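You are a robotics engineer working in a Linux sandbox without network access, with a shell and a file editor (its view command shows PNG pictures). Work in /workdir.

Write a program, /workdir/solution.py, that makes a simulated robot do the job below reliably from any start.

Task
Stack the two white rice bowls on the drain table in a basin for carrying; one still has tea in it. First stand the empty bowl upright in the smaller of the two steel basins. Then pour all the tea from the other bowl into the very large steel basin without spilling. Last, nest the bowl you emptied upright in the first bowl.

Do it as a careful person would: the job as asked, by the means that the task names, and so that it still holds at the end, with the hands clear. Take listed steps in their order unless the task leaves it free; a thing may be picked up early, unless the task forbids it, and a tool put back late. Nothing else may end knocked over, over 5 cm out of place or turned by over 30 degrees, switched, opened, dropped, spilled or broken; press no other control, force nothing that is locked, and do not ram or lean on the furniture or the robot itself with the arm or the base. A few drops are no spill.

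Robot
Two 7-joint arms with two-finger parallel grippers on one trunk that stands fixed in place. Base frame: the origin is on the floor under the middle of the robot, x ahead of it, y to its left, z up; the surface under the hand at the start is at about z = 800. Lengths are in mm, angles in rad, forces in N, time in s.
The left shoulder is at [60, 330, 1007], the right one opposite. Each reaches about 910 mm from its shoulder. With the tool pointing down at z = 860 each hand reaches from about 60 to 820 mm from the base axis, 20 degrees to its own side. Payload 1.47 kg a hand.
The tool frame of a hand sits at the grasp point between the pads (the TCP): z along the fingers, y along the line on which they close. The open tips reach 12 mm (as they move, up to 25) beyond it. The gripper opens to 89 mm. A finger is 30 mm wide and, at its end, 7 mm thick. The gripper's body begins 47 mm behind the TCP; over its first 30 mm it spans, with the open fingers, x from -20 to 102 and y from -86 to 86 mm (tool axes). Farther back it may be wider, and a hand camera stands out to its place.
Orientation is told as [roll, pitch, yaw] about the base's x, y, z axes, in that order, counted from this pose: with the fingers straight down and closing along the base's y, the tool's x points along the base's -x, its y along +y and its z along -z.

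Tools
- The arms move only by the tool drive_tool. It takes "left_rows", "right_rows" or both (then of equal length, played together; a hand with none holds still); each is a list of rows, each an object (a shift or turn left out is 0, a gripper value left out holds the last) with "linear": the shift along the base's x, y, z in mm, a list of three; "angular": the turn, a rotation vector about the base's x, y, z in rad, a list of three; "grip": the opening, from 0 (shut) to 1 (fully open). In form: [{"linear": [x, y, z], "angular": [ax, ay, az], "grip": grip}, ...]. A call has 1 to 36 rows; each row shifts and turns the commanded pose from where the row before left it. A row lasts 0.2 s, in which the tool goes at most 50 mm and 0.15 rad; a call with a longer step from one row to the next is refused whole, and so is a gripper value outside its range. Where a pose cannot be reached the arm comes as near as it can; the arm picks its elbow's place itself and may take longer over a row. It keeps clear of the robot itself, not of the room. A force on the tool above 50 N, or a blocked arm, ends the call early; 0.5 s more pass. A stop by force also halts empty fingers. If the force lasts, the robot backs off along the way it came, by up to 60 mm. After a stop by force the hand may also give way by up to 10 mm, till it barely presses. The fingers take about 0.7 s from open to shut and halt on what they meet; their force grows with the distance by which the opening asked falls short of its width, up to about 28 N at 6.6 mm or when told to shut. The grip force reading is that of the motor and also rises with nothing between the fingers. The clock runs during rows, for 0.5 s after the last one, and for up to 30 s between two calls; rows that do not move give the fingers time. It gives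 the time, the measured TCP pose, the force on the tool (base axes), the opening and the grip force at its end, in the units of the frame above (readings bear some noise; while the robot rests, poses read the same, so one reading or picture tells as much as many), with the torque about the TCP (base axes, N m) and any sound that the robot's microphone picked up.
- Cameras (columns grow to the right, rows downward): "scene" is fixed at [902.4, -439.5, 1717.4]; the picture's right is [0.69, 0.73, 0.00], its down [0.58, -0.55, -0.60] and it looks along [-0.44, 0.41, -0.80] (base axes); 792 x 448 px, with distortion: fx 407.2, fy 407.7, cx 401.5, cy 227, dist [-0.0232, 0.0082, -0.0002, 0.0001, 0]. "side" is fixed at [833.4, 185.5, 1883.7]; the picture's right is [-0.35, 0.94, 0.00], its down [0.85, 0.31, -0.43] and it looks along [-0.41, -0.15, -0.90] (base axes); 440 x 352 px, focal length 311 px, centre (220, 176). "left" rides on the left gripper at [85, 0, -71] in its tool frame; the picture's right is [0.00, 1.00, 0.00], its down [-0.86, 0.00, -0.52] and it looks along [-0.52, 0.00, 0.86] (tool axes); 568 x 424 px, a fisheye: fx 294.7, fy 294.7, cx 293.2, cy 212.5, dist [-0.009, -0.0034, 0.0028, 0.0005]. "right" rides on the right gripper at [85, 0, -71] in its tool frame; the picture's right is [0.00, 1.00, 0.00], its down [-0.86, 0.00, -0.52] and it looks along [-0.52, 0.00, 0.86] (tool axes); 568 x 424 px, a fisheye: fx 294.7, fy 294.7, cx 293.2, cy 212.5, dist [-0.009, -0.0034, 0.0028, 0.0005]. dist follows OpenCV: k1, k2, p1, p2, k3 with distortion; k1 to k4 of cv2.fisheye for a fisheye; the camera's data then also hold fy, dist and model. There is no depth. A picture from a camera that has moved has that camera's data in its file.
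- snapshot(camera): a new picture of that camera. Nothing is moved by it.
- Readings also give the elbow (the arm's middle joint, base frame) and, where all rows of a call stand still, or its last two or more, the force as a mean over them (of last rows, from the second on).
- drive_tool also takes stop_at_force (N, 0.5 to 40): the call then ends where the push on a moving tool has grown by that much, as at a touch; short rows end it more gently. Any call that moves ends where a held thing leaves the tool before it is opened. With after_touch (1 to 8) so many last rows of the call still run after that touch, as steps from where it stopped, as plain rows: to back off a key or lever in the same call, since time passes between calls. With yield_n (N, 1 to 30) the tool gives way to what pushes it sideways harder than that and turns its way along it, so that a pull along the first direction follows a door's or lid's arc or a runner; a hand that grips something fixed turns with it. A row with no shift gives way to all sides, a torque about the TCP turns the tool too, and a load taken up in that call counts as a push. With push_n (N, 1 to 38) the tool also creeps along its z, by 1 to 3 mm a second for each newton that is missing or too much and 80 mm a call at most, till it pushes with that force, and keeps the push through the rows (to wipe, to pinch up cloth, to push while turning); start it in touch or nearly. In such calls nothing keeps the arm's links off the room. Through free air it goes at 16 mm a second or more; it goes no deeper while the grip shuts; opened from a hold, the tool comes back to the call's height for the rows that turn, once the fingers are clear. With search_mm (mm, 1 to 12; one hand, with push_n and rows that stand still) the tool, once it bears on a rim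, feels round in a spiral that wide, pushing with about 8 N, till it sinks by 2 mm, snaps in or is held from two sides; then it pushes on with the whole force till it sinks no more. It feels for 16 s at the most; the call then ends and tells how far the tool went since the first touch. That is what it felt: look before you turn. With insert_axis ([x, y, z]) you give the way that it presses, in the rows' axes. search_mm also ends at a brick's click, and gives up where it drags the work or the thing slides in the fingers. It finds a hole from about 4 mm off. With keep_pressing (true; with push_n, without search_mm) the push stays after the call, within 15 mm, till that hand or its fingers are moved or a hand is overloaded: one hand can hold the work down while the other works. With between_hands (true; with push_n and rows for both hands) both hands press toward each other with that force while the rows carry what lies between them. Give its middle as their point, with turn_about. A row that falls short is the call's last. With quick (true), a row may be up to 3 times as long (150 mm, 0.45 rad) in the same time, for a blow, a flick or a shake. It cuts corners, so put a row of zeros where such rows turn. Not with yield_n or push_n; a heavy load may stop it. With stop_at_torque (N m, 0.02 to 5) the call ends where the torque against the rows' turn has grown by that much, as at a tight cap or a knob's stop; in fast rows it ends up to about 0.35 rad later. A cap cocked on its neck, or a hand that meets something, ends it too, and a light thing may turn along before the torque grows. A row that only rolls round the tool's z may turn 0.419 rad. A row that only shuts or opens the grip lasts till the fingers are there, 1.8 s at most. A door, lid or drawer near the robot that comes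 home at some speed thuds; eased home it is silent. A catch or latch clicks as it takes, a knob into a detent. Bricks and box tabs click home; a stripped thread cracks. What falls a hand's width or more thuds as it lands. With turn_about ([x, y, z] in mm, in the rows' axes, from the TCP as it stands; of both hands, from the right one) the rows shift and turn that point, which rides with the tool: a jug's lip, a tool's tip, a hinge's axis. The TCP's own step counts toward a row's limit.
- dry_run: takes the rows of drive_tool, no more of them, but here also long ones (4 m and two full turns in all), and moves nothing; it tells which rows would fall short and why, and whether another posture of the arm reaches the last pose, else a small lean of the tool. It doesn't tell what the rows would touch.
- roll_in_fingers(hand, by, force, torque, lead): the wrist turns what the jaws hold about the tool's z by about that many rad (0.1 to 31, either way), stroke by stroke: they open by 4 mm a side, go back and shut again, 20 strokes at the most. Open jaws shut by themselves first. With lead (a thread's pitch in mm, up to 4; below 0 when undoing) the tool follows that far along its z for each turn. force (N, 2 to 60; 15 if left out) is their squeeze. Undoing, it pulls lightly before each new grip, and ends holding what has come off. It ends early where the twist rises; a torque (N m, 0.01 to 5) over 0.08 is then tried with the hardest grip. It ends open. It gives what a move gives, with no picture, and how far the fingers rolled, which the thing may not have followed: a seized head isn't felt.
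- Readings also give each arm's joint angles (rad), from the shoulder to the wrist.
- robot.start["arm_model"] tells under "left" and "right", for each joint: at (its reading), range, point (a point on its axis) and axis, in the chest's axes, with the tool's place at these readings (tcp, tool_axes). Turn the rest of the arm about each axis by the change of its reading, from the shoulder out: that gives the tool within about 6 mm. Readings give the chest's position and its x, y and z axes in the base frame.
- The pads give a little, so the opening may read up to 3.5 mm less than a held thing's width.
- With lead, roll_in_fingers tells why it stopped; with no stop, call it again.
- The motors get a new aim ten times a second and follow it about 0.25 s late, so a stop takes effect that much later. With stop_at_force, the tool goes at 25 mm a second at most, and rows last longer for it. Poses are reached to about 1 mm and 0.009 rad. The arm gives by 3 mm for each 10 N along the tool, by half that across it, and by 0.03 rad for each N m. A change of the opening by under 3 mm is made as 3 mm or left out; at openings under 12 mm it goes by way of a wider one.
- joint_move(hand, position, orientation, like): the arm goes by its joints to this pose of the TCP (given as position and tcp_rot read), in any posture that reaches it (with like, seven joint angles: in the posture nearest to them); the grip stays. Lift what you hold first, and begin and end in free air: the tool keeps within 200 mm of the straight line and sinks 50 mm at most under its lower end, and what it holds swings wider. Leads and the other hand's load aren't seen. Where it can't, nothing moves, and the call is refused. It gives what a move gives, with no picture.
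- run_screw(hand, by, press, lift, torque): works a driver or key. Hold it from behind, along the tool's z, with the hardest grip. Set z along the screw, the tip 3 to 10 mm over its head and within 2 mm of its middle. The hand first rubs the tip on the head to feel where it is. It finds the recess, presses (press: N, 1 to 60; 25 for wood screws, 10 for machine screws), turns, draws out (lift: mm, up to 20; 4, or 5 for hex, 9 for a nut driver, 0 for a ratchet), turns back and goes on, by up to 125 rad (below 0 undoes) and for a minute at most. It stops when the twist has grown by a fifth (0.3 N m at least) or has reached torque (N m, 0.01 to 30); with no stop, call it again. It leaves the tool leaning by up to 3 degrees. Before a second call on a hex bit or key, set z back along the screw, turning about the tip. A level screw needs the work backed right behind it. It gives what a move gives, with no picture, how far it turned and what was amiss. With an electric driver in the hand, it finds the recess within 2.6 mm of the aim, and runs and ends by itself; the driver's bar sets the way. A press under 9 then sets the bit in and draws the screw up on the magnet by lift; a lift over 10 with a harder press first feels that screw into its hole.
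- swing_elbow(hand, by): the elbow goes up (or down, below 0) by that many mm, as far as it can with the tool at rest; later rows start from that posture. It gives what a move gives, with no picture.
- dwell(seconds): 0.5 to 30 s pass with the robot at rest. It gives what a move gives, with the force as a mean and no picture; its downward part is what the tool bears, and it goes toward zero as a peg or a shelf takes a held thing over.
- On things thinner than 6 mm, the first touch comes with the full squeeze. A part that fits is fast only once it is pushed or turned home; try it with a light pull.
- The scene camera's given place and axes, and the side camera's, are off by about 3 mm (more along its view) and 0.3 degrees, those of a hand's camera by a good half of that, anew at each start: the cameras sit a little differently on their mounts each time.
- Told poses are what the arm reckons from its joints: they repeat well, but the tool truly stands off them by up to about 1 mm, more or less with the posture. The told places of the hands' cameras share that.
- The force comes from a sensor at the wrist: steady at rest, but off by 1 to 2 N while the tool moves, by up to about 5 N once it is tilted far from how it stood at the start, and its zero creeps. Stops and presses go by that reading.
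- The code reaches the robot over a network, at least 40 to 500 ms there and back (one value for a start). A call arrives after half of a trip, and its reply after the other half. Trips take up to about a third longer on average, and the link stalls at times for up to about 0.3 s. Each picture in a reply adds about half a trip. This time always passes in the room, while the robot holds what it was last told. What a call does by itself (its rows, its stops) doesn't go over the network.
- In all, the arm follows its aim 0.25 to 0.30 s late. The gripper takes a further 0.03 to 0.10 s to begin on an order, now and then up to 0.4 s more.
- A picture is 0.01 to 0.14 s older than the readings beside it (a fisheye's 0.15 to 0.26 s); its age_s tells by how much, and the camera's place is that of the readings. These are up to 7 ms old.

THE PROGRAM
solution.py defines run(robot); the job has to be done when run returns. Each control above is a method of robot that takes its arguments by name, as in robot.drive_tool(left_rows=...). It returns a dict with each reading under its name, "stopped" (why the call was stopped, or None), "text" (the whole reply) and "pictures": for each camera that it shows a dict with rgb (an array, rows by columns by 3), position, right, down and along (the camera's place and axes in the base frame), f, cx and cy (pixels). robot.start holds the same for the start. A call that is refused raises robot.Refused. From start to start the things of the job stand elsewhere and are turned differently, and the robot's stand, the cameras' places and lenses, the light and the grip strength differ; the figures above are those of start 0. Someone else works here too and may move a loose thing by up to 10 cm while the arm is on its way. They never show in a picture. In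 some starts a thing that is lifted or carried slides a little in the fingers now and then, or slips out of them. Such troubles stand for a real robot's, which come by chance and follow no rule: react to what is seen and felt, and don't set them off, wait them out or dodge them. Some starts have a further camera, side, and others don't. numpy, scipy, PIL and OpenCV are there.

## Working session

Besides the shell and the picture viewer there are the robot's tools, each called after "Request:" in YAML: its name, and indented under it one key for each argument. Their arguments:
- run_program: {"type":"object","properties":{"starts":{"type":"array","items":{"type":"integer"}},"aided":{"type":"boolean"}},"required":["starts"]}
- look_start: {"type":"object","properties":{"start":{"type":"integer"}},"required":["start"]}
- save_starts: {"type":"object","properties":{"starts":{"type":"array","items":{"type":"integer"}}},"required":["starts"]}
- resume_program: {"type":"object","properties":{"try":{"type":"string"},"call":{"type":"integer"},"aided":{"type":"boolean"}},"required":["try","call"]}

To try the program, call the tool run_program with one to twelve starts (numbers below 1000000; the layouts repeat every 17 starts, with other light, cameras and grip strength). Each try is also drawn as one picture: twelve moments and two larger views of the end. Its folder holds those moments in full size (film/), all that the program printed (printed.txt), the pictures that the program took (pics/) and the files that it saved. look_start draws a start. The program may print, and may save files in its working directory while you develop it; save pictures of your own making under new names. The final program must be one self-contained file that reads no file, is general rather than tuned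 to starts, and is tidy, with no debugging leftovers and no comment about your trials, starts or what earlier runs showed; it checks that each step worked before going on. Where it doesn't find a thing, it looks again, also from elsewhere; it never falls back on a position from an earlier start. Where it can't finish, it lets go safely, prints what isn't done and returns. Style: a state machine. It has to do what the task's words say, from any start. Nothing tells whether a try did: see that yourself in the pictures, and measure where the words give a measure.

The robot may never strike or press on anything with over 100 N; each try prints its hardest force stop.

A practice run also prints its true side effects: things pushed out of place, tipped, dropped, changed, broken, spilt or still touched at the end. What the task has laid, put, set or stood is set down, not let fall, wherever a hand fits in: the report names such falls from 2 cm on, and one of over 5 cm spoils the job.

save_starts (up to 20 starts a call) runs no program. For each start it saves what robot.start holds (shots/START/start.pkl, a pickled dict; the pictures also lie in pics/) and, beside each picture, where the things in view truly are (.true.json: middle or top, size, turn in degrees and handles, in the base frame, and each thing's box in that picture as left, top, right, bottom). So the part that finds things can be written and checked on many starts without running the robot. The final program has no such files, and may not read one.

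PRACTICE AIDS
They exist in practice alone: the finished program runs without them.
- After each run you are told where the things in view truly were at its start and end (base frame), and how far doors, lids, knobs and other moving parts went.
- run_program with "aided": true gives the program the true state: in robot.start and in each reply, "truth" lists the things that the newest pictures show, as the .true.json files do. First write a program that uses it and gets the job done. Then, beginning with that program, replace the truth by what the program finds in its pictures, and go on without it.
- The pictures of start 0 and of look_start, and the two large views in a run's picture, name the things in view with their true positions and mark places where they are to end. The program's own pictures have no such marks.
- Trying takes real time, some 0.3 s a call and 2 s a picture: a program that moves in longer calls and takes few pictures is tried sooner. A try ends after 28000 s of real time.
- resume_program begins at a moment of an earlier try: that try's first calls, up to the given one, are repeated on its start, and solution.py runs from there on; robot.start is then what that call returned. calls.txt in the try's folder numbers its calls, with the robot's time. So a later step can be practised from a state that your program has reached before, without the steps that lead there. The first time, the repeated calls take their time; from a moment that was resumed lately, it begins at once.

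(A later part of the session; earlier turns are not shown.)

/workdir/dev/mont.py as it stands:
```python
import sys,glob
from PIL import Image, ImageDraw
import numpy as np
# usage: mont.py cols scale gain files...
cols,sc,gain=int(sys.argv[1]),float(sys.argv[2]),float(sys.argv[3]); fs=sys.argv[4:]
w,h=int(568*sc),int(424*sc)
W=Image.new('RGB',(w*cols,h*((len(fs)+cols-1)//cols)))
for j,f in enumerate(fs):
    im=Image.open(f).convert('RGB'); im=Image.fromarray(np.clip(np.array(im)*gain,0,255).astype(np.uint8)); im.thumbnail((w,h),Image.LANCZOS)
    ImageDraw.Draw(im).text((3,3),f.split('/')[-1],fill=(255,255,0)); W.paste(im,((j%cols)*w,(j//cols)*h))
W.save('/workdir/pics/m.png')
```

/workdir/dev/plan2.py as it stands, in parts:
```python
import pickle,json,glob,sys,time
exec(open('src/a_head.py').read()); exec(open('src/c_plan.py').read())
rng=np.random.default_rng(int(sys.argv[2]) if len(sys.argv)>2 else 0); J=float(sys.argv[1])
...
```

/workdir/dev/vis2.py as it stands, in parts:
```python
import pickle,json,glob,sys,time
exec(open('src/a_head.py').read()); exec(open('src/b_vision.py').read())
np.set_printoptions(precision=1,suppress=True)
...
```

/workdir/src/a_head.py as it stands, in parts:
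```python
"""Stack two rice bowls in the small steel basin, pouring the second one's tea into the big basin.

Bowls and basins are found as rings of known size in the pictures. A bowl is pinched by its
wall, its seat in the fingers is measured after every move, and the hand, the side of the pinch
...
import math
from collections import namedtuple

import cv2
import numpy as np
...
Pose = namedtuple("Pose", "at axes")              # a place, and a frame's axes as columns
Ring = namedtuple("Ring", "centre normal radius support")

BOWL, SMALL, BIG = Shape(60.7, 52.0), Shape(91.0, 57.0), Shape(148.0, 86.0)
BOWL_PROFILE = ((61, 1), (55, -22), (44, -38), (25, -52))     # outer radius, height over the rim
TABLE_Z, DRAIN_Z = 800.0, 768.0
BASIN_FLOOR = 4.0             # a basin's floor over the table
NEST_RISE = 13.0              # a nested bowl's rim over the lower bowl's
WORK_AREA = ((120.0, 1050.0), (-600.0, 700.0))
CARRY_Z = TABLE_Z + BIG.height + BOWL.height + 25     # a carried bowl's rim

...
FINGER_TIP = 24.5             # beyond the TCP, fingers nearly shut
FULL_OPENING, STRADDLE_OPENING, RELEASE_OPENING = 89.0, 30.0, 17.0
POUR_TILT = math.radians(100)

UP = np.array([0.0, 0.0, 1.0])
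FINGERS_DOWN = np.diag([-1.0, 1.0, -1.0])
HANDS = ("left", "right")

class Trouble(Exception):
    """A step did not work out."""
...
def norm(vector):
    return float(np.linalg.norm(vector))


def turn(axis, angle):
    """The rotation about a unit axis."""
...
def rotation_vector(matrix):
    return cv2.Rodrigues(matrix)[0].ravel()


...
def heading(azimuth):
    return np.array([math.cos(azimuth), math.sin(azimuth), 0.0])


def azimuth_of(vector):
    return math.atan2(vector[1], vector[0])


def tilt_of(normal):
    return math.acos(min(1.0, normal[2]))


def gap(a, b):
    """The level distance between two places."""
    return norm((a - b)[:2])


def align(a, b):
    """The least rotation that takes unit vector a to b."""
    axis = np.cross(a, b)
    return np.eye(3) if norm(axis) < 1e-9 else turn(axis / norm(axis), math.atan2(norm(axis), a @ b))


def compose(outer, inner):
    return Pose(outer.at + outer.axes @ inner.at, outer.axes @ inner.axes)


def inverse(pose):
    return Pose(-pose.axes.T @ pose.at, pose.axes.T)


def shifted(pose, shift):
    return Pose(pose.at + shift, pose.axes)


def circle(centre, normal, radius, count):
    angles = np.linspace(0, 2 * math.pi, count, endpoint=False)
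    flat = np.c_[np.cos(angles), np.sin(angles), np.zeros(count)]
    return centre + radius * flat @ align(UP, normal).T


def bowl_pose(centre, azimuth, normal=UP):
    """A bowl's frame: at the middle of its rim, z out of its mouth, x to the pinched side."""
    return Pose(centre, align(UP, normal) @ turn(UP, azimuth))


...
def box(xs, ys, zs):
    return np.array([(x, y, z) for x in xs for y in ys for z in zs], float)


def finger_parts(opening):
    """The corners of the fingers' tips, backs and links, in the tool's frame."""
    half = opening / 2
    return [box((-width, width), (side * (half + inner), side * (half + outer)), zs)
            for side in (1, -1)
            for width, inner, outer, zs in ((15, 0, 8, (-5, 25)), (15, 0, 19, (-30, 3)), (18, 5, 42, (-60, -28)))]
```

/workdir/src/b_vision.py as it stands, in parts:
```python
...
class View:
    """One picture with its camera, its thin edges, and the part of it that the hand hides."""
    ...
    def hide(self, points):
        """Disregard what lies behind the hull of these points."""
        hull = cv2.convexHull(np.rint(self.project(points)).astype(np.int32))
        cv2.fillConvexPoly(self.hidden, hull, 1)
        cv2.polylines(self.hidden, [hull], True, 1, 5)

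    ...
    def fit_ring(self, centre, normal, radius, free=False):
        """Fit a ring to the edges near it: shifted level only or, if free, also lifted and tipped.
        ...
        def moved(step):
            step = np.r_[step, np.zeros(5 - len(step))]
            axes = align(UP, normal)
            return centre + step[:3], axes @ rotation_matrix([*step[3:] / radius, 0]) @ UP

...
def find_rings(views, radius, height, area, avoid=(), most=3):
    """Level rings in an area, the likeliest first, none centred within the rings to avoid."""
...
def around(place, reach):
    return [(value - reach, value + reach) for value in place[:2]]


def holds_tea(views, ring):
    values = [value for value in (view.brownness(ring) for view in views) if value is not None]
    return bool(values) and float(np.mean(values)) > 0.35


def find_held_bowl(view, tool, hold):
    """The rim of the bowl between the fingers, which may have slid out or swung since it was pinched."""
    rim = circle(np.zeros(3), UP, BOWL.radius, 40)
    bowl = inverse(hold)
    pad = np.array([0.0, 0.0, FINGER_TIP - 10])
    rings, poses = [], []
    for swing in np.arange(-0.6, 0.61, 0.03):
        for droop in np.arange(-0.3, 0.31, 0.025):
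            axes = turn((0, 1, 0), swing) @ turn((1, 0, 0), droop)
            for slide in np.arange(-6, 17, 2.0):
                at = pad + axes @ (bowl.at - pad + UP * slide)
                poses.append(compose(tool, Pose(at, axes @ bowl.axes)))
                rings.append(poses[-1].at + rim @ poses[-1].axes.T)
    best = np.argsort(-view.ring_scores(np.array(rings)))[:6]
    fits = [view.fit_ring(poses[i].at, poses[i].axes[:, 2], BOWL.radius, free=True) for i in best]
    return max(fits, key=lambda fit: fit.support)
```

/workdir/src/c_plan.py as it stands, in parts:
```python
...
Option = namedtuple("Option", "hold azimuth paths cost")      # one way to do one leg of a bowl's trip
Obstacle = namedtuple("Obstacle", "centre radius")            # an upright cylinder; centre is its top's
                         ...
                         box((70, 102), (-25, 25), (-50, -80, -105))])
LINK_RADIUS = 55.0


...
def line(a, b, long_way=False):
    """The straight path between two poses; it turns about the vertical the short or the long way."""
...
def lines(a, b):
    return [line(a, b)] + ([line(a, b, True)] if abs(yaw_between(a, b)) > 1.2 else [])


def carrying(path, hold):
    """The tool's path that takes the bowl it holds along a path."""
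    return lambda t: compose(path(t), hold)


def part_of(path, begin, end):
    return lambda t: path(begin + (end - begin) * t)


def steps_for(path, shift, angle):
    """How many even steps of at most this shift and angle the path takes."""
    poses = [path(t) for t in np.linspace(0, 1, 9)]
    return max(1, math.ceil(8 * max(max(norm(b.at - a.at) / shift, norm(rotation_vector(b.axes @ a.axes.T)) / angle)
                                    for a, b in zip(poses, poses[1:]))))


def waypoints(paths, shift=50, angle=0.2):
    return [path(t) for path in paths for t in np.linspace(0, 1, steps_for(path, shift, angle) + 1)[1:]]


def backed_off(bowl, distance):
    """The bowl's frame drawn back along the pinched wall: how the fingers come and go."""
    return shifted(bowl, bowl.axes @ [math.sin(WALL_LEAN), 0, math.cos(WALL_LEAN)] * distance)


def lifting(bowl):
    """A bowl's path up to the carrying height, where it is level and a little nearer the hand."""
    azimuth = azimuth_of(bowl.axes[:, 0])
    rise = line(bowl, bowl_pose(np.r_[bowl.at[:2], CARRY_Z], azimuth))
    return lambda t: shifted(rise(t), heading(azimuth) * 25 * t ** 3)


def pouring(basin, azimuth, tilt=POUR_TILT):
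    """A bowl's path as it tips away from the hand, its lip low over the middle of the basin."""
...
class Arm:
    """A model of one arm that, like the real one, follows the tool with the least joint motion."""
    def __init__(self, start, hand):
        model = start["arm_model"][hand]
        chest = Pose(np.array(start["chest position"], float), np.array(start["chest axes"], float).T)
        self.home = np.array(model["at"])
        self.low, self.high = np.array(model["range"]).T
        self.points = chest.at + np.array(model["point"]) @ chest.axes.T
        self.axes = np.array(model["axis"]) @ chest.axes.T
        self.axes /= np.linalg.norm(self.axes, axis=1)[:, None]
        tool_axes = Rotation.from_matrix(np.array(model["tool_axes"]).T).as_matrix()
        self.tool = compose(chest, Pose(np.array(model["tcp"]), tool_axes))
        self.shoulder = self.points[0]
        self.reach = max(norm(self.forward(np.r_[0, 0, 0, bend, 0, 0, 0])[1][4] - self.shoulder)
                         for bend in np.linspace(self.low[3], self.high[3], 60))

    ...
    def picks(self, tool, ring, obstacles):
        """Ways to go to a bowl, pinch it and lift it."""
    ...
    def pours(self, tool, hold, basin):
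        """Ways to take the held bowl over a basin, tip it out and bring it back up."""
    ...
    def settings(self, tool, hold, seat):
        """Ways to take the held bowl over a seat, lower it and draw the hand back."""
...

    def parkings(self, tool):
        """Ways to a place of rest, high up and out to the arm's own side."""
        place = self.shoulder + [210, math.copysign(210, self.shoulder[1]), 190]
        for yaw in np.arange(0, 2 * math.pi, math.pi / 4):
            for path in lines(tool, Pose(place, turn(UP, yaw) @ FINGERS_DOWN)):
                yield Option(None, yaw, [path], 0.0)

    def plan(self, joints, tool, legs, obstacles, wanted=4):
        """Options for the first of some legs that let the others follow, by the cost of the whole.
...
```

```bash
cd /workdir && cat > src/d_body.py <<'E'

# ---------------------------------------------------------------- the robot's controls

class Body:
    """Moves, grips and pictures, and the newest readings."""

    def __init__(self, robot):
        self.robot, self.reading = robot, robot.start
        self.fixed_cameras = [name for name in robot.start["pictures"] if name not in HANDS]

    def tool(self, hand):
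        axes = Rotation.from_euler("xyz", self.reading[f"{hand}_tcp_rot"]).as_matrix() @ FINGERS_DOWN
        return Pose(np.array(self.reading[f"{hand}_position"], float), axes)

    def joints(self, hand):
        return np.array(self.reading[f"{hand}_joint angles"], float)

    def opening(self, hand):
        return self.reading[f"{hand}_opening"]

    def _rows(self, hand, poses):
        return [{"linear": (b.at - a.at).tolist(), "angular": rotation_vector(b.axes @ a.axes.T).tolist()}
                for a, b in zip([self.tool(hand)] + poses, poses)]

    def _drive(self, hand, rows, **options):
        try:
            self.reading = self.robot.drive_tool(**{f"{hand}_rows": rows}, **options)
        except self.robot.Refused as refusal:
            raise Trouble(f"a move was refused ({refusal})") from refusal
        return self.reading["stopped"]

    def reaches(self, hand, paths):
        rows = self._rows(hand, waypoints(paths, 150, 0.4))[:36]
        try:
            return "fall short" not in self.robot.dry_run(**{f"{hand}_rows": rows})["text"]
        except self.robot.Refused:
            return False

    def move(self, hand, path, speed, opening=None):
        """Go along a path, easing in and out; speed is the peak in mm/s, with 300 mm for a rad."""
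        shift = speed * ROW_TIME / 1.5
        count = max(2, steps_for(path, shift, shift / 300))
        calls = math.ceil(count / 36)
        ramp = np.linspace(0, 1, math.ceil(count / calls) + 1)[1:]
        for call in range(calls):
            rows = self._rows(hand, [path((call + t * t * (3 - 2 * t)) / calls) for t in ramp])
            if opening is not None:
                rows[0]["grip"] = opening / FULL_OPENING
            stopped = self._drive(hand, rows)
            if stopped:
                raise Trouble(f"the {hand} hand was stopped ({stopped})")
        goal, tool = path(1), self.tool(hand)
        if norm(goal.at - tool.at) > 10 or norm(rotation_vector(goal.axes @ tool.axes.T)) > 0.08:
            raise Trouble(f"the {hand} hand fell short of its goal")

    def feel(self, hand, goal, force):
        """Creep toward a pose until something is touched; tells whether something was."""
        path = line(self.tool(hand), goal)
        count = min(36, steps_for(path, 2.5, 0.02))
        rows = self._rows(hand, [path(t) for t in np.linspace(0, 1, count + 1)[1:]])
        return bool(self._drive(hand, rows, stop_at_force=force))

    def grip(self, hand, opening):
        self._drive(hand, [{"grip": opening / FULL_OPENING}, {}, {}])

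    def wait(self, seconds):
        self.reading = self.robot.dwell(seconds=seconds)

    def view(self, camera, picture=None):
        """A camera's view, from a new picture unless one is given."""
        view = View(picture or self.robot.snapshot(camera=camera)["pictures"][camera])
        if camera in HANDS:
            tool = self.tool(camera)
            for part in finger_parts(self.opening(camera)) + [box((-38, 38), (-58, 58), (-70, -47))]:
                view.hide(tool.at + part @ tool.axes.T)
        return view

E
cat > src/e_job.py <<'E'

# ---------------------------------------------------------------- the job

class State(Enum):
    SURVEY = auto()       # find both basins and both bowls
    APPROACH = auto()     # choose a hand and a pinch, and hover over the bowl
    GRASP = auto()        # straddle the bowl's wall and shut the fingers
    LIFT = auto()
    TO_BIG = auto()       # carry the tea over the big basin
    POUR = auto()
    TO_SEAT = auto()      # carry the bowl over the small basin
    SET_DOWN = auto()
    INSPECT = auto()      # see that the bowl stands as it should
    PUT_BACK = auto()     # stand the bowl where it came from, to take it anew
    RECOVER = auto()      # get clear after trouble and go on from what is seen
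    GIVE_UP = auto()
    END = auto()


class Job:
    STEPS = ("stand the empty bowl in the small basin", "pour the tea into the big basin",
             "nest the emptied bowl in the first")
    MOST_TROUBLES, MOST_STATES = 8, 90
    SHAPES = {"big basin": BIG, "small basin": SMALL, "empty bowl": BOWL, "tea bowl": BOWL}

    def __init__(self, robot):
        self.robot, self.body = robot, Body(robot)
        self.arms = {hand: Arm(robot.start, hand) for hand in HANDS}
        self.things = {}          # name: the rim where it was last seen standing
        self.steps_done = 0
        self.hand = None          # the hand at work
        self.parked = set()
        self.option = None        # the chosen way to do the present leg
        self.hold = None          # the tool's pose in the frame of the bowl it holds

    def run(self):
        state, troubles = State.SURVEY, 0
        for _ in range(self.MOST_STATES):
            try:
                state = getattr(self, state.name.lower())()
            except Trouble as trouble:
                print(f"{state.name}: {trouble}")
                troubles += 1
                state = State.RECOVER if troubles <= self.MOST_TROUBLES else State.GIVE_UP
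            if state in (State.GIVE_UP, State.END):
                break
        if state is State.END:
            print("Done: the tea is in the big basin and the bowls are stacked in the small one.")
        else:
            self.give_up()

    # ---- states

    def survey(self):
        views = [self.body.view(name, picture) for name, picture in self.robot.start["pictures"].items()]
        for place in SURVEY_PLACES:
            if self.find_all(views):
                return State.APPROACH
            hand = "left" if place[1] > 0 else "right"
            self.take_over(hand)
            self.look_at(np.array(place))
            views = [self.body.view(name) for name in [hand] + self.body.fixed_cameras] + views[:2]
        if self.find_all(views):
            return State.APPROACH
        print("The two basins and the two bowls were not all found.")
        return State.GIVE_UP

    def approach(self):
        ring = self.things[self.bowl_name]
        choices = []
        for hand, arm in self.arms.items():
            obstacles = self.obstacles(hand)
            legs = [lambda tool, hold: arm.picks(tool, ring, obstacles)] + self.legs_to_go(arm)
            switching = 0.0 if hand == self.hand else 0.1
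            choices += [(cost + switching, hand, option) for cost, option
                        in arm.plan(self.body.joints(hand), self.body.tool(hand), legs, obstacles)]
        for _, hand, option in sorted(choices, key=lambda choice: choice[0]):
            self.take_over(hand)
            if self.body.reaches(hand, option.paths):
                self.option = option
                self.move(option.paths[0], FREE_SPEED, STRADDLE_OPENING)
                return State.GRASP if self.locate(self.bowl_name) < 15 else State.APPROACH
        self.locate(self.bowl_name)
        raise Trouble(f"no hand can take the {self.bowl_name} to where it has to go")

    def grasp(self):
        self.go_to(self.grasp_pose(42), CAREFUL_SPEED)
        if self.locate(self.bowl_name) > 7:
            self.go_to(shifted(self.tool, UP * 60), CAREFUL_SPEED)
            return State.APPROACH
        goal = self.grasp_pose(0)
        for _ in range(2):
            if not self.body.feel(self.hand, goal, 4.0):
                break
        if norm(goal.at - self.tool.at) > 8:
            raise Trouble("the fingers met something before they straddled the bowl's wall")
        self.body.grip(self.hand, 0)
        if not 2 < self.body.opening(self.hand) < 12:
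            raise Trouble("the fingers did not shut on the bowl's wall")
        self.hold = self.option.hold
        return State.LIFT

    def lift(self):
        self.carry(lifting(self.held_bowl))
        return self.next_with_bowl()

    def to_big(self):
        self.choose_leg()
        self.move(self.option.paths[0], self.carry_speed)
        return State.POUR if self.locate("big basin") < 15 else State.TO_BIG

    def pour(self):
        def tipping(tilt=POUR_TILT):
            return pouring(self.things["big basin"].centre, self.option.azimuth, tilt)

        self.carry(line(self.held_bowl, tipping()(0)))
        if self.locate("big basin") > 15:
            self.rise()
            return State.TO_BIG
        for tilt in (POUR_TILT, POUR_TILT + 0.2):
            for begin, end in ((0.0, 0.3), (0.3, 0.6), (0.6, 1.0)):
                self.carry(line(self.held_bowl, tipping(tilt)(begin)), POUR_SPEED, least=2)
                self.carry(part_of(tipping(tilt), begin, end), POUR_SPEED)
                self.look()
            self.body.wait(2.5)
            self.carry(part_of(tipping(tilt), 1, 0), CARRY_SPEED)
            view = self.look()
            if not holds_tea([view], self.held_rim):
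                self.steps_done = 2
                self.rise()
                return State.TO_SEAT
        raise Trouble("there is still tea in the bowl")

    def to_seat(self):
        self.choose_leg()
        self.move(self.option.paths[0], self.carry_speed)
        return State.SET_DOWN if self.locate(self.seat_name) < 15 else State.TO_SEAT

    def set_down(self):
        self.carry(line(self.held_bowl, bowl_pose(self.seat() + UP * 45, self.option.azimuth)))
        if self.locate(self.seat_name) > 8:
            self.rise()
            return State.TO_SEAT
        self.lower(self.seat())
        self.let_go()
        return State.INSPECT

    def inspect(self):
        self.look_at(self.things[self.bowl_name].centre, 190)
        self.locate("small basin")
        self.locate(self.bowl_name)
        if not self.is_seated():
            print(f"The {self.bowl_name} does not stand as it should; taking it again.")
            return State.APPROACH
        self.steps_done += 1
        if self.steps_done < len(self.STEPS):
            return State.APPROACH
        self.park(self.hand)
        return State.END

    def put_back(self):
        origin = self.things[self.bowl_name].centre
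        self.choose_leg([lambda tool, hold: self.arms[self.hand].settings(tool, self.hold, origin)])
        self.move(self.option.paths[0], self.carry_speed)
        self.look()
        self.carry(line(self.held_bowl, bowl_pose(origin + UP * 30, self.option.azimuth)))
        self.lower(origin)
        self.let_go()
        return State.APPROACH

    def recover(self):
        if len(self.things) < len(self.SHAPES):
            return State.SURVEY
        if self.hold is not None:
            self.rise()
            return self.next_with_bowl()
        if self.body.opening(self.hand) < RELEASE_OPENING - 3:
            self.body.grip(self.hand, RELEASE_OPENING)
        if self.tool.at[2] < CARRY_Z:
            self.go_to(shifted(self.tool, -self.tool.axes[:, 2] * 40), CAREFUL_SPEED)
        self.search()
        return State.INSPECT if self.steps_done != 1 and self.is_seated() else State.APPROACH

    def give_up(self):
        try:
            if self.hold is not None:
                self.rise()
                self.put_back()
            if self.hand:
                self.park(self.hand)
        except Trouble as trouble:
            print(f"While stopping: {trouble}")
        print("Not done: " + "; ".join(self.STEPS[self.steps_done:]) + ".")

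    # ---- what is known

    @property
    def bowl_name(self):
        return "tea bowl" if self.steps_done else "empty bowl"

    @property
    def seat_name(self):
        return "empty bowl" if self.steps_done else "small basin"

    @property
    def carry_speed(self):
        return TEA_SPEED if self.steps_done == 1 else CARRY_SPEED

    @property
    def tool(self):
        return self.body.tool(self.hand)

    @property
    def held_bowl(self):
        return compose(self.tool, inverse(self.hold))

    @property
    def held_rim(self):
        bowl = self.held_bowl
        return Ring(bowl.at, bowl.axes[:, 2], BOWL.radius, 1.0)

    def seat(self):
        """Where the middle of the present bowl's rim is to end."""
        below = self.things[self.seat_name].centre
        return below + UP * NEST_RISE if self.steps_done else np.r_[below[:2], TABLE_Z + BASIN_FLOOR + BOWL.height]

    def is_seated(self):
        ring, seat = self.things[self.bowl_name], self.seat()
        return gap(ring.centre, seat) < 22 and abs(ring.centre[2] - seat[2]) < 9 and tilt_of(ring.normal) < 0.18

    def grasp_pose(self, distance):
        ring = self.things[self.bowl_name]
        bowl = bowl_pose(ring.centre, self.option.azimuth, ring.normal)
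        return compose(backed_off(bowl, distance), self.option.hold)

    def obstacles(self, hand):
        """The other things, the trunk, and the columns that the arms stand on."""
        things = [Obstacle(ring.centre, ring.radius + 1) for name, ring in self.things.items()
                  if name != self.bowl_name]
        columns = [Obstacle(arm.shoulder, 70) if name == hand else Obstacle(arm.shoulder + UP * 150, 110)
                   for name, arm in self.arms.items()]
        return things + columns + [Obstacle(np.array(self.robot.start["chest position"]) + UP * 1000, 50)]

    def next_with_bowl(self):
        self.look()
        tip = self.hold.at + self.hold.axes[:, 2] * FINGER_TIP
        if tip[2] > -8:
            print("The bowl has slid nearly out of the fingers; taking it again.")
            return State.PUT_BACK
        return State.TO_BIG if self.steps_done == 1 else State.TO_SEAT

    # ---- seeing

    def find_all(self, views):
        found = {}
        for name in ("big basin", "small basin"):
            shape = self.SHAPES[name]
            rings = find_rings(views, shape.radius, TABLE_Z + shape.height, WORK_AREA, found.values(), 1)
            if not rings or rings[0].support < 0.45:
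                return False
            found[name] = rings[0]
        for ring in find_rings(views, BOWL.radius, DRAIN_Z + BOWL.height, WORK_AREA, list(found.values())):
            if ring.support > 0.45:
                found.setdefault("tea bowl" if holds_tea(views, ring) else "empty bowl", ring)
        if len(found) == len(self.SHAPES):
            self.things = found
        return bool(self.things)

    def look(self):
        """The working hand's view. A held bowl's seat in the fingers is measured in it."""
        view = self.body.view(self.hand)
        if self.hold is not None:
            rim = find_held_bowl(view, self.tool, self.option.hold)
            if rim.support > 0.5:
                outward = align(rim.normal, UP) @ (self.tool.at + self.tool.axes[:, 2] * (FINGER_TIP - 10) - rim.centre)
                self.hold = compose(inverse(bowl_pose(rim.centre, azimuth_of(outward), rim.normal)), self.tool)
        return view

    def locate(self, name):
        """Find a thing anew, if need be with more cameras and from higher up; tells how far it has moved."""
        before = self.things[name]
        for attempt in range(5):
            if attempt > 1:
                self.look_at(before.centre + heading(2.1 * attempt) * 60, 120 + 60 * attempt)
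            views = [self.look()]
            if self.hold is not None:
                rim = self.held_rim
                views[0].hide(np.vstack([circle(rim.centre + rim.normal * height, rim.normal, radius, 24)
                                         for radius, height in BOWL_PROFILE]))
            if attempt:
                views += [self.body.view(camera) for camera in self.body.fixed_cameras]
            ring = self.recognise(name, views, around(before.centre, 150), [before.centre[2]])
            if ring:
                self.things[name] = ring
                return math.inf if attempt > 1 else gap(ring.centre, before.centre)
        raise Trouble(f"the {name} is not to be seen")

    def recognise(self, name, views, area, heights):
        shape = self.SHAPES[name]
        rings = [ring for height in heights for ring in find_rings(views, shape.radius, height, area)]
        if shape is BOWL:
            with_tea = name == "tea bowl" and self.steps_done < 2
            rings = [self.refined(views[0], ring) for ring in rings if holds_tea(views, ring) == with_tea]
        return max((ring for ring in rings if ring.support > 0.5), key=lambda ring: ring.support, default=None)

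    @staticmethod
    def refined(view, ring):
        """A bowl's rim, with its tilt and height if the view shows that they are not as supposed."""
        fit = view.fit_ring(ring.centre, ring.normal, ring.radius, free=True)
        if fit.support < 0.6:
            return ring
        if tilt_of(fit.normal) > 0.1 or abs(fit.centre[2] - ring.centre[2]) > 6:
            return fit
        return ring._replace(support=max(ring.support, fit.support))

    def search(self):
        """Find the present bowl wherever it may have come to stand."""
        name = self.bowl_name
        last = self.things[name].centre
        heights = [floor + BOWL.height for floor in (DRAIN_Z, TABLE_Z + BASIN_FLOOR / 2)] + [self.seat()[2]]
        for attempt in range(4):
            self.look_at(last + heading(2.1 * attempt) * 40 * attempt, 200 + 50 * attempt)
            views = [self.look()] + [self.body.view(camera) for camera in self.body.fixed_cameras]
            ring = self.recognise(name, views, around(last, 150 + 100 * attempt), heights)
            if ring:
                self.things[name] = ring
                return
        raise Trouble(f"the {name} is not to be seen")

    # ---- moving

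    def move(self, path, speed, opening=None):
        self.parked.discard(self.hand)
        try:
            self.body.move(self.hand, path, speed, opening)
        finally:
            self.check_hold()

    def check_hold(self):
        if self.hold is not None and self.body.opening(self.hand) < 1.5:
            self.things[self.bowl_name] = self.held_rim
            self.hold = None
            raise Trouble(f"the {self.bowl_name} slipped out of the fingers")

    def go_to(self, pose, speed):
        self.move(line(self.tool, pose), speed)

    def carry(self, path, speed=CAREFUL_SPEED, least=0):
        """Take the held bowl along a path, unless that moves its rim by less than least."""
        a, b = path(0), path(1)
        if norm(b.at - a.at) + BOWL.radius * norm(b.axes[:, 2] - a.axes[:, 2]) >= least:
            self.move(carrying(path, self.hold), speed)

    def rise(self):
        bowl = self.held_bowl
        azimuth = azimuth_of(align(bowl.axes[:, 2], UP) @ bowl.axes[:, 0])
        self.carry(line(bowl, bowl_pose(np.r_[bowl.at[:2], CARRY_Z], azimuth)))

    def lower(self, seat):
        """Lower the held bowl until it touches down."""
        goal = compose(bowl_pose(seat - UP * 10, self.option.azimuth), self.hold)
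        for _ in range(3):
            touched = self.body.feel(self.hand, goal, 2.5)
            self.check_hold()
            if touched and self.held_bowl.at[2] < seat[2] + 14:
                return
        raise Trouble("the bowl did not touch down at the height of its seat")

    def let_go(self):
        bowl, hold = self.held_bowl, self.hold
        self.things[self.bowl_name] = self.held_rim._replace(normal=UP)
        self.hold = None
        self.move(line(self.tool, shifted(self.tool, -bowl.axes[:, 0] * 1.5)), CAREFUL_SPEED, RELEASE_OPENING)
        self.go_to(compose(backed_off(shifted(bowl, -bowl.axes[:, 0] * 1.5), 45), hold), 30)

    def legs_to_go(self, arm):
        """The legs of the present bowl's trip that follow its lifting."""
        legs = [lambda tool, hold: arm.settings(tool, hold or self.hold, self.seat())]
        if self.steps_done == 1:
            legs.insert(0, lambda tool, hold: arm.pours(tool, hold or self.hold, self.things["big basin"].centre))
        return legs

    def first_way(self, hand, legs):
        """The best option for the first of some legs that the robot itself agrees it can reach."""
        for _, option in self.arms[hand].plan(self.body.joints(hand), self.body.tool(hand), legs, self.obstacles(hand)):
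            if self.body.reaches(hand, option.paths):
                return option
        raise Trouble(f"the {hand} hand finds no way to go on")

    def choose_leg(self, legs=None):
        self.option = self.first_way(self.hand, legs or self.legs_to_go(self.arms[self.hand]))

    def look_at(self, place, height=280):
        """Bring the working hand's camera over a place; a held bowl stays level."""
        if self.hold is None:
            legs = [lambda tool, hold: self.arms[self.hand].lookouts(tool, place, height)]
            self.move(self.first_way(self.hand, legs).paths[0], FREE_SPEED, FULL_OPENING)
        else:
            self.carry(line(self.held_bowl, Pose(np.r_[place[:2], CARRY_Z + height / 4], self.held_bowl.axes)))

    def park(self, hand):
        if hand not in self.parked:
            option = self.first_way(hand, [lambda tool, hold: self.arms[hand].parkings(tool)])
            self.body.move(hand, option.paths[0], FREE_SPEED)
            self.parked.add(hand)

    def take_over(self, hand):
        """Make this the working hand, with the other one out of its way."""
        self.park("left" if hand == "right" else "right")
        self.hand = hand


def run(robot):
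    Job(robot).run()
E
python3 - <<'E'
s=open('src/a_head.py').read()
s=s.replace("from collections import namedtuple\n","from collections import namedtuple\nfrom enum import Enum, auto\n")
s=s.replace("CARRY_Z =","SURVEY_PLACES = ((680.0, 80.0, DRAIN_Z), (680.0, -150.0, DRAIN_Z), (400.0, 280.0, TABLE_Z), (400.0, -150.0, TABLE_Z))\nCARRY_Z =")
s=s.replace("POUR_TILT = math.radians(100)\n","POUR_TILT = math.radians(100)\n\nROW_TIME = 0.2\nFREE_SPEED, CARRY_SPEED, TEA_SPEED, CAREFUL_SPEED, POUR_SPEED = 200.0, 130.0, 100.0, 65.0, 45.0     # mm/s\n")
open('src/a_head.py','w').write(s)
s=open('src/c_plan.py').read()
s=s.replace('''    def parkings(self, tool):''','''    def lookouts(self, tool, place, height):
        """Ways to put the hand's camera at a height over a place, the fingers out of its sight."""
        for offset in np.arange(-math.pi, math.pi, math.pi / 4):
            azimuth = azimuth_of(place - self.shoulder) + offset
            for lean in (0.0, 0.4):
                axes = turn(UP, azimuth) @ turn((0, 1, 0), -lean) @ FINGERS_DOWN
                camera = place + UP * height - heading(azimuth) * height * math.tan(0.3 + lean)
                for path in lines(tool, Pose(camera - axes @ CAMERA_IN_TOOL, axes)):
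                    yield Option(None, azimuth, [path], lean)

    def parkings(self, tool):''')
s=s.replace("LINK_RADIUS = 55.0","LINK_RADIUS = 55.0\nCAMERA_IN_TOOL = np.array([85.0, 0.0, -71.0])")
open('src/c_plan.py','w').write(s)
s=open('src/e_job.py').read()
s=s.replace("find_held_bowl(view, self.tool, self.option.hold)","find_held_bowl(view, self.tool, self.hold)")
open('src/e_job.py','w').write(s)
s=open('src/b_vision.py').read()
s=s.replace("np.arange(-6, 17, 2.0)","np.arange(-8, 17, 2.0)")
open('src/b_vision.py','w').write(s)
E
cat > dev/tail.py <<'E'


# ======== practice-only logging ========
import pickle as _pk, traceback as _tb
np.set_printoptions(precision=1, suppress=True, linewidth=200)
_job = []
def _tr(rep):
    return ' '.join('%s%s/%s' % (t['name'][0], [int(v) for v in t['centre']], t['tilt']) for t in rep.get('truth', []) if t['name'] in ('white rice bowl', 'steel basin', 'big steel basin'))
class _Spy:
    def __init__(s, r): s.r = r; s.start = r.start; s.Refused = r.Refused; s.log = []; s.truth = _tr(r.start); s.n = 0
    def __getattr__(s, name):
        def call(**kw):
            rep = getattr(s.r, name)(**kw); s.n += 1
            j = _job[0]
            if name == 'snapshot':
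                s.log.append(dict(n=s.n, cam=kw['camera'], pic=rep['pictures'][kw['camera']], truth=rep.get('truth'), reading={k: v for k, v in j.body.reading.items() if k not in ('pictures', 'truth', 'text')}, hold=None if j.hold is None else tuple(j.hold), steps=j.steps_done))
                t = _tr(rep)
                if t != s.truth and t: print('      #%d true' % s.n, t); s.truth = t
            elif name == 'dry_run':
                if 'fall short' in rep['text']: print('      #%d dry:' % s.n, rep['text'][:200])
            else:
                h = 'left' if 'left_rows' in kw else 'right' if 'right_rows' in kw else j.hand
                extra = [l[:150] for l in rep['text'].split('\n') if not l.startswith(('left', 'right', 'chest', 'time_s'))]
                if extra or 'stop_at_force' in kw or VERBOSE: print('      #%d' % s.n, name, h, rep['time_s'], rep[h + '_position'], 'F', rep[h + '_wrist_force'], 'op', rep[h + '_opening'], extra)
            return rep
        return call
VERBOSE = False
def _wrap(name, show):
    f = getattr(Job, name)
    def g(self, *a, **k):
        if show is None:
            print('%s t=%.0f #%d %s' % (name.upper(), self.body.reading['time_s'], self.robot.n, self.hand)); return f(self, *a, **k)
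        r = f(self, *a, **k); show(self, a, r); return r
    setattr(Job, name, g)
for _s in State:
    if _s is not State.END: _wrap(_s.name.lower(), None)
def _ring(r): return 'None' if r is None else '%s tilt %.1f s%.2f' % (r.centre, math.degrees(tilt_of(r.normal)), r.support)
_wrap('recognise', lambda j, a, r: print('    saw', a[0], len(a[1]), _ring(r)))
_wrap('find_all', lambda j, a, r: print('    all', r, '; '.join(k + ' ' + _ring(v) for k, v in j.things.items())))
def _hold(j, a, r):
    if j.hold is not None:
        h = j.hold; tip = h.at + h.axes[:, 2] * FINGER_TIP; n = h.axes[2]
        print('    held tip', tip, 'swing %.1f wall %.1f' % (math.degrees(math.asin(n[0])), math.degrees(math.atan2(abs(n[1]), -n[2]))), 'mid', j.held_rim.centre - 25.5 * j.held_rim.normal, 'tilt %.1f' % math.degrees(tilt_of(j.held_rim.normal)), 's%.2f' % _sup[0], 'op', j.body.opening(j.hand))
_wrap('look', _hold)
_sup = [0]; _fhb = find_held_bowl
def find_held_bowl(*a):
    r = _fhb(*a); _sup[0] = r.support; return r
def run(robot):
    spy = _Spy(robot); job = Job(spy); _job[:] = [job]
    print('true', spy.truth)
    try: job.run()
    except Exception: _tb.print_exc(); print(_tb.format_exc())
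    _pk.dump(dict(log=spy.log, start=robot.start), open('log.pkl', 'wb'))
    print('.' * 1500); print('steps', job.steps_done)
E
cat > build.sh <<'E'
#!/bin/sh
cd /workdir; cat src/a_head.py src/b_vision.py src/c_plan.py src/d_body.py src/e_job.py > solution.py
[ "$1" = dev ] && cat dev/tail.py >> solution.py
python3 -c "import ast;ast.parse(open('solution.py').read())"; wc -l solution.py
E
chmod +x build.sh; sed -i "s/print('.' \* 1500); print/print/" dev/tail.py; ./build.sh dev
```

```text
1133 solution.py
```

Request:
run_program:
  starts: [0]
  aided: true

```text
start 0: the program ran to its end; ended at 154 s after 68 calls; force stops 0; side effects: none; picture: runs/005_start0/film.png
truly, at the start (base frame, mm): white rice bowl middle [681.0, -202.0, 795.0], turned 98.0 degrees; steel basin middle [406.0, 323.0, 829.0], turned -87.0 degrees; white rice bowl middle [822.0, 23.0, 795.0], turned -167.0 degrees; big steel basin middle [390.0, -190.0, 843.0], turned -90.0 degrees; bowl top [681.0, -202.0, 777.0], turned 98.0 degrees
truly, at the end (base frame, mm): white rice bowl middle [405.0, 318.0, 831.0], turned 114.0 degrees; steel basin middle [404.0, 320.0, 829.0], turned -86.0 degrees; white rice bowl middle [405.0, 317.0, 842.0], turned -130.0 degrees; big steel basin middle [390.0, -190.0, 843.0], turned -90.0 degrees; bowl top [405.0, 318.0, 813.0], turned 114.0 degrees
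ue w[405, 320, 831]/0 s[404, 320, 829]/0 w[389, -215, 934]/1 b[390, -190, 843]/0
    held tip [57.  -0.3 -6.8] swing -1.7 wall 24.6 mid [ 388.4 -212.6  933.3] tilt 1.9 s0.70 op 4.8
    saw big basin 1 [ 388.9 -189.7  886. ] tilt 0.0 s0.56
POUR t=84 #36 right
      #38 true w[405, 320, 831]/0 s[404, 320, 829]/0 w[389, -213, 876]/1 b[390, -190, 843]/0
    held tip [58.4 -0.  -4.1] swing -0.1 wall 23.7 mid [ 387.9 -208.9  872.8] tilt 2.0 s0.70 op 4.8
    saw big basin 1 None
    held tip [58.4 -0.1 -4.2] swing -0.2 wall 23.7 mid [ 387.9 -209.   873. ] tilt 1.9 s0.69 op 4.8
    saw big basin 3 [ 389.  -191.5  886. ] tilt 0.0 s0.58
      #44 true w[405, 320, 831]/0 s[404, 320, 829]/0 w[391, -237, 902]/30 b[390, -190, 843]/0
    held tip [57.4 -0.2 -6.3] swing -1.6 wall 24.7 mid [ 389.4 -235.2  899.7] tilt 30.9 s0.61 op 4.8
      #47 true w[405, 320, 831]/0 s[404, 320, 829]/0 w[390, -239, 922]/58 b[390, -190, 843]/0
    held tip [56.6 -0.2 -7.5] swing -1.4 wall 24.4 mid [ 389.9 -238.2  920.4] tilt 59.4 s0.64 op 4.8
      #50 true w[405, 320, 831]/0 s[404, 320, 829]/0 w[390, -224, 928]/96 b[390, -190, 843]/0
    held tip [58.1 -0.1 -5.6] swing -1.0 wall 20.8 mid [ 388.2 -224.6  925.5] tilt 96.2 s0.61 op 4.8
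      #53 true w[405, 320, 831]/0 s[404, 320, 829]/0 w[391, -216, 875]/1 b[390, -190, 843]/0
    held tip [56.8 -0.2 -6.6] swing -1.4 wall 22.1 mid [ 390.  -214.5  873.3] tilt 1.8 s0.73 op 4.8
TO_SEAT t=124 #54 right
      #57 true w[405, 320, 831]/0 s[404, 320, 829]/0 w[405, 317, 933]/3 b[390, -190, 843]/0
    held tip [59.5  0.  -0.6] swing 0.2 wall 25.2 mid [404.2 321.6 928.9] tilt 3.3 s0.78 op 4.8
    saw empty bowl 1 [404.4 319.7 854.4] tilt 0.0 s0.95
SET_DOWN t=132 #57 right
      #59 true w[405, 320, 831]/0 s[404, 320, 829]/0 w[404, 315, 890]/1 b[390, -190, 843]/0
    held tip [59.5  0.  -1. ] swing 0.1 wall 25.5 mid [404.1 319.4 886.5] tilt 0.3 s0.68 op 4.8
    saw empty bowl 1 [404.4 319.9 858.1] tilt 8.9 s0.68
      #60 drive_tool right 139.7 [371.2, 257.9, 885.8] F [-0.2, 0.5, -0.8] op 4.8 ["stopped in row 21 (right hand): the force on the tool changed by as much as was asked; the commanded pose now lies on the row's line, as far along as "]
INSPECT t=144 #62 right
      #65 true w[405, 318, 831]/0 s[404, 320, 829]/0 w[405, 317, 842]/2 b[390, -190, 843]/0
    saw small basin 1 [404.  317.5 857. ] tilt 0.0 s0.80
    saw tea bowl 1 [403.4 318.4 865. ] tilt 0.0 s0.93
Done: the tea is in the big basin and the bowls are stacked in the small one.
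steps 3
```

```bash
cd /workdir && cut -c1-190 runs/005_start0/printed.txt | head -52; wc -l src/*; python3 dev/mont.py 4 0.7 1.4 $(ls runs/005_start0/pics/*right.png | tail -n +2 | sed -n '3p;4p;9p;10p;11p;12p;18p;19p')
```

```text
true w[681, -202, 795]/0 s[406, 323, 829]/0 w[822, 23, 795]/0 b[390, -190, 843]/0
SURVEY t=0 #0 None
    all True big basin [ 387.3 -192.8  886. ] tilt 0.0 s0.73; small basin [404.9 317.6 857. ] tilt 0.0 s0.69; empty bowl [ 677.9 -203.5  820. ] tilt 0.0 s0.84; tea bowl [816.9  20.1 820. ] t
APPROACH t=0 #0 None
    saw empty bowl 1 [ 680.8 -201.3  820. ] tilt 0.0 s0.86
GRASP t=17 #6 right
    saw empty bowl 1 [ 679.9 -200.5  820. ] tilt 0.0 s0.82
      #9 drive_tool right 23.8 [643.3, -248.2, 825.1] F [-0.4, 0.2, -0.1] op 29.6 []
LIFT t=25 #10 right
      #12 true w[666, -222, 939]/1 s[406, 323, 829]/0 w[822, 23, 795]/0 b[390, -190, 843]/0
    held tip [ 52.2  -0.  -17.2] swing -0.4 wall 21.4 mid [ 664.9 -220.2  937.7] tilt 0.3 s0.78 op 6.0
TO_SEAT t=30 #12 right
      #15 true w[408, 317, 935]/1 s[406, 323, 829]/0 w[822, 23, 795]/0 b[390, -190, 843]/0
    held tip [ 52.8  -0.2 -12.5] swing -0.9 wall 21.0 mid [407.4 317.5 933.7] tilt 0.9 s0.74 op 5.6
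    saw small basin 1 [404.8 324.1 857. ] tilt 0.0 s0.70
SET_DOWN t=38 #15 right
      #17 true w[405, 324, 877]/0 s[406, 323, 829]/0 w[822, 23, 795]/0 b[390, -190, 843]/0
    held tip [ 52.9  -0.2 -12.6] swing -0.9 wall 21.1 mid [404.6 324.3 875.5] tilt 0.1 s0.75 op 5.6
    saw small basin 1 [404.4 322.5 857. ] tilt 0.0 s0.70
      #18 drive_tool right 45.8 [376.7, 268.2, 864.8] F [-0.5, 0.1, -0.6] op 5.6 ["stopped in row 21 (right hand): the force on the tool changed by as much as was asked; the commanded pose n
INSPECT t=50 #20 right
      #23 true w[405, 320, 831]/0 s[404, 320, 829]/0 w[822, 23, 795]/0 b[390, -190, 843]/0
    saw small basin 1 [405.3 317.7 857. ] tilt 0.0 s0.80
    saw empty bowl 1 [404.3 319.6 854.4] tilt 0.0 s0.90
APPROACH t=53 #24 right
    saw tea bowl 1 [821.   22.4 820. ] tilt 0.0 s0.86
GRASP t=62 #27 right
    saw tea bowl 1 [820.   22.9 820. ] tilt 0.0 s0.82
      #30 drive_tool right 68.6 [765.2, -2.8, 824.8] F [-0.4, 0.0, 0.4] op 29.6 []
LIFT t=70 #31 right
      #33 true w[405, 320, 831]/0 s[404, 320, 829]/0 w[800, 11, 929]/2 b[390, -190, 843]/0
    held tip [55.7 -0.2 -9.5] swing -1.4 wall 22.7 mid [800.3  14.  926.6] tilt 2.2 s0.84 op 5.2
TO_BIG t=74 #33 right
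      #36 true w[405, 320, 831]/0 s[404, 320, 829]/0 w[389, -215, 934]/1 b[390, -190, 843]/0
    held tip [57.  -0.3 -6.8] swing -1.7 wall 24.6 mid [ 388.4 -212.6  933.3] tilt 1.9 s0.70 op 4.8
    saw big basin 1 [ 388.9 -189.7  886. ] tilt 0.0 s0.56
POUR t=84 #36 right
      #38 true w[405, 320, 831]/0 s[404, 320, 829]/0 w[389, -213, 876]/1 b[390, -190, 843]/0
    held tip [58.4 -0.  -4.1] swing -0.1 wall 23.7 mid [ 387.9 -208.9  872.8] tilt 2.0 s0.70 op 4.8
    saw big basin 1 None
    held tip [58.4 -0.1 -4.2] swing -0.2 wall 23.7 mid [ 387.9 -209.   873. ] tilt 1.9 s0.69 op 4.8
    saw big basin 3 [ 389.  -191.5  886. ] tilt 0.0 s0.58
      #44 true w[405, 320, 831]/0 s[404, 320, 829]/0 w[391, -237, 902]/30 b[390, -190, 843]/0
    held tip [57.4 -0.2 -6.3] swing -1.6 wall 24.7 mid [ 389.4 -235.2  899.7] tilt 30.9 s0.61 op 4.8
      #47 true w[405, 320, 831]/0 s[404, 320, 829]/0 w[390, -239, 922]/58 b[390, -190, 843]/0
    held tip [56.6 -0.2 -7.5] swing -1.4 wall 24.4 mid [ 389.9 -238.2  920.4] tilt 59.4 s0.64 op 4.8
      #50 true w[405, 320, 831]/0 s[404, 320, 829]/0 w[390, -224, 928]/96 b[390, -190, 843]/0
    held tip [58.1 -0.1 -5.6] swing -1.0 wall 20.8 mid [ 388.2 -224.6  925.5] tilt 96.2 s0.61 op 4.8
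      #53 true w[405, 320, 831]/0 s[404, 320, 829]/0 w[391, -216, 875]/1 b[390, -190, 843]/0
    held tip [56.8 -0.2 -6.6] swing -1.4 wall 22.1 mid [ 390.  -214.5  873.3] tilt 1.8 s0.73 op 4.8
TO_SEAT t=124 #54 right
      #57 true w[405, 320, 831]/0 s[404, 320, 829]/0 w[405, 317, 933]/3 b[390, -190, 843]/0
  137 src/a_head.py
  232 src/b_vision.py
  219 src/c_plan.py
   77 src/d_body.py
  414 src/e_job.py
 1079 total
```

View /workdir/pics/m.png

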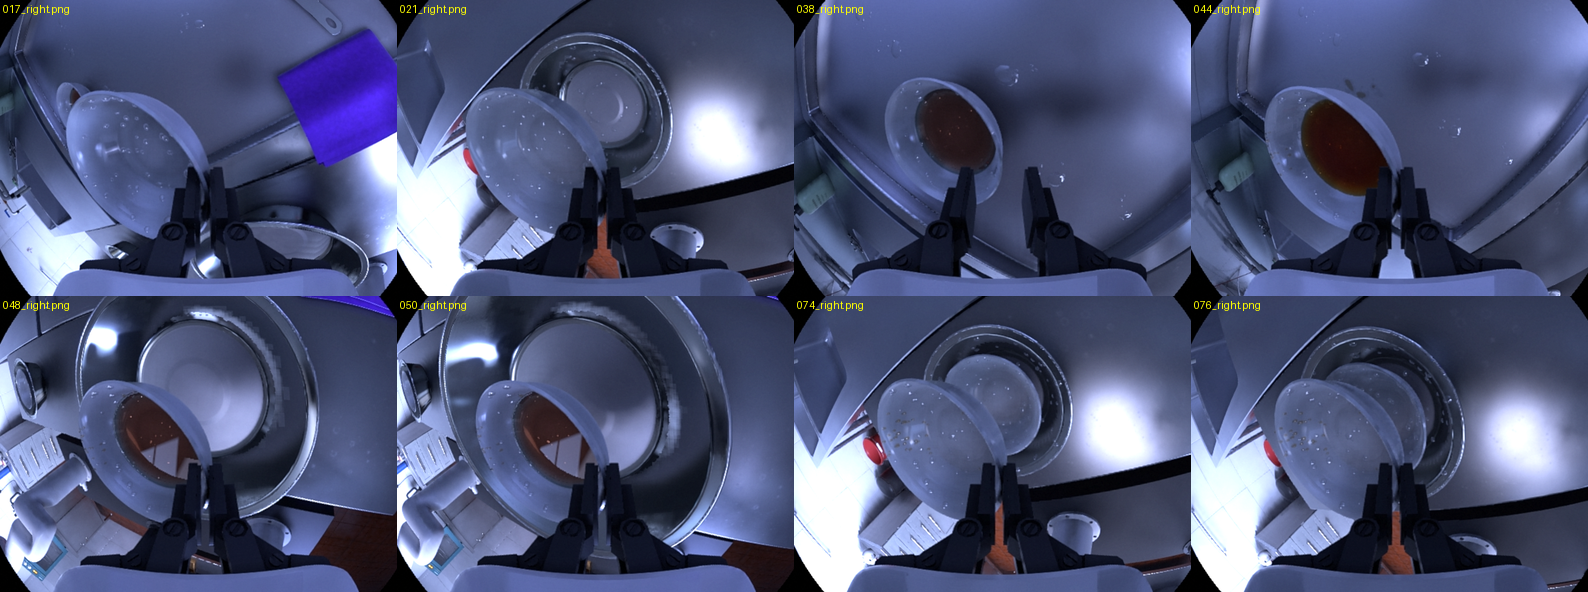

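```bash
cd /workdir && sed -i 's/Shape(60.7, 52.0)/Shape(60.4, 52.0)/' src/a_head.py && python3 - <<'E'
s=open('dev/tail.py').read()
s=s.replace('''    spy = _Spy(robot); job''','''    import sys, io
    out = sys.stdout; sys.stdout = buf = io.StringIO()
    spy = _Spy(robot); job''')
s=s.replace("print('steps', job.steps_done)","sys.stdout = out; text = buf.getvalue(); open('trace.txt', 'w').write(text)\n    print(' | '.join(l[:110] for l in text.split('\\n') if l and not l.startswith((' ', 'true')) and ' t=' not in l))")
s=s.replace("'s%.2f' % _sup[0], 'op', j.body.opening(j.hand))","'s%.2f' % _sup[0], 'op', j.body.opening(j.hand), 'truedepth', _depth(j))")
s=s.replace("def _hold(j, a, r):","""def _depth(j):
    T = [t for t in j.robot.log[-1]['truth'] or [] if t['name'] == 'white rice bowl']
    if not T: return None
    b = j.held_bowl; c = min((np.array(t['centre']) for t in T), key=lambda c: norm(c - b.at + 25 * b.axes[:, 2]))
    return round(float((c + 25.5 * b.axes[:, 2] - j.tool.at - j.tool.axes[:, 2] * FINGER_TIP) @ b.axes[:, 2]), 1)
def _hold(j, a, r):""")
open('dev/tail.py','w').write(s)
E
./build.sh dev
```

```text
1141 solution.py
```

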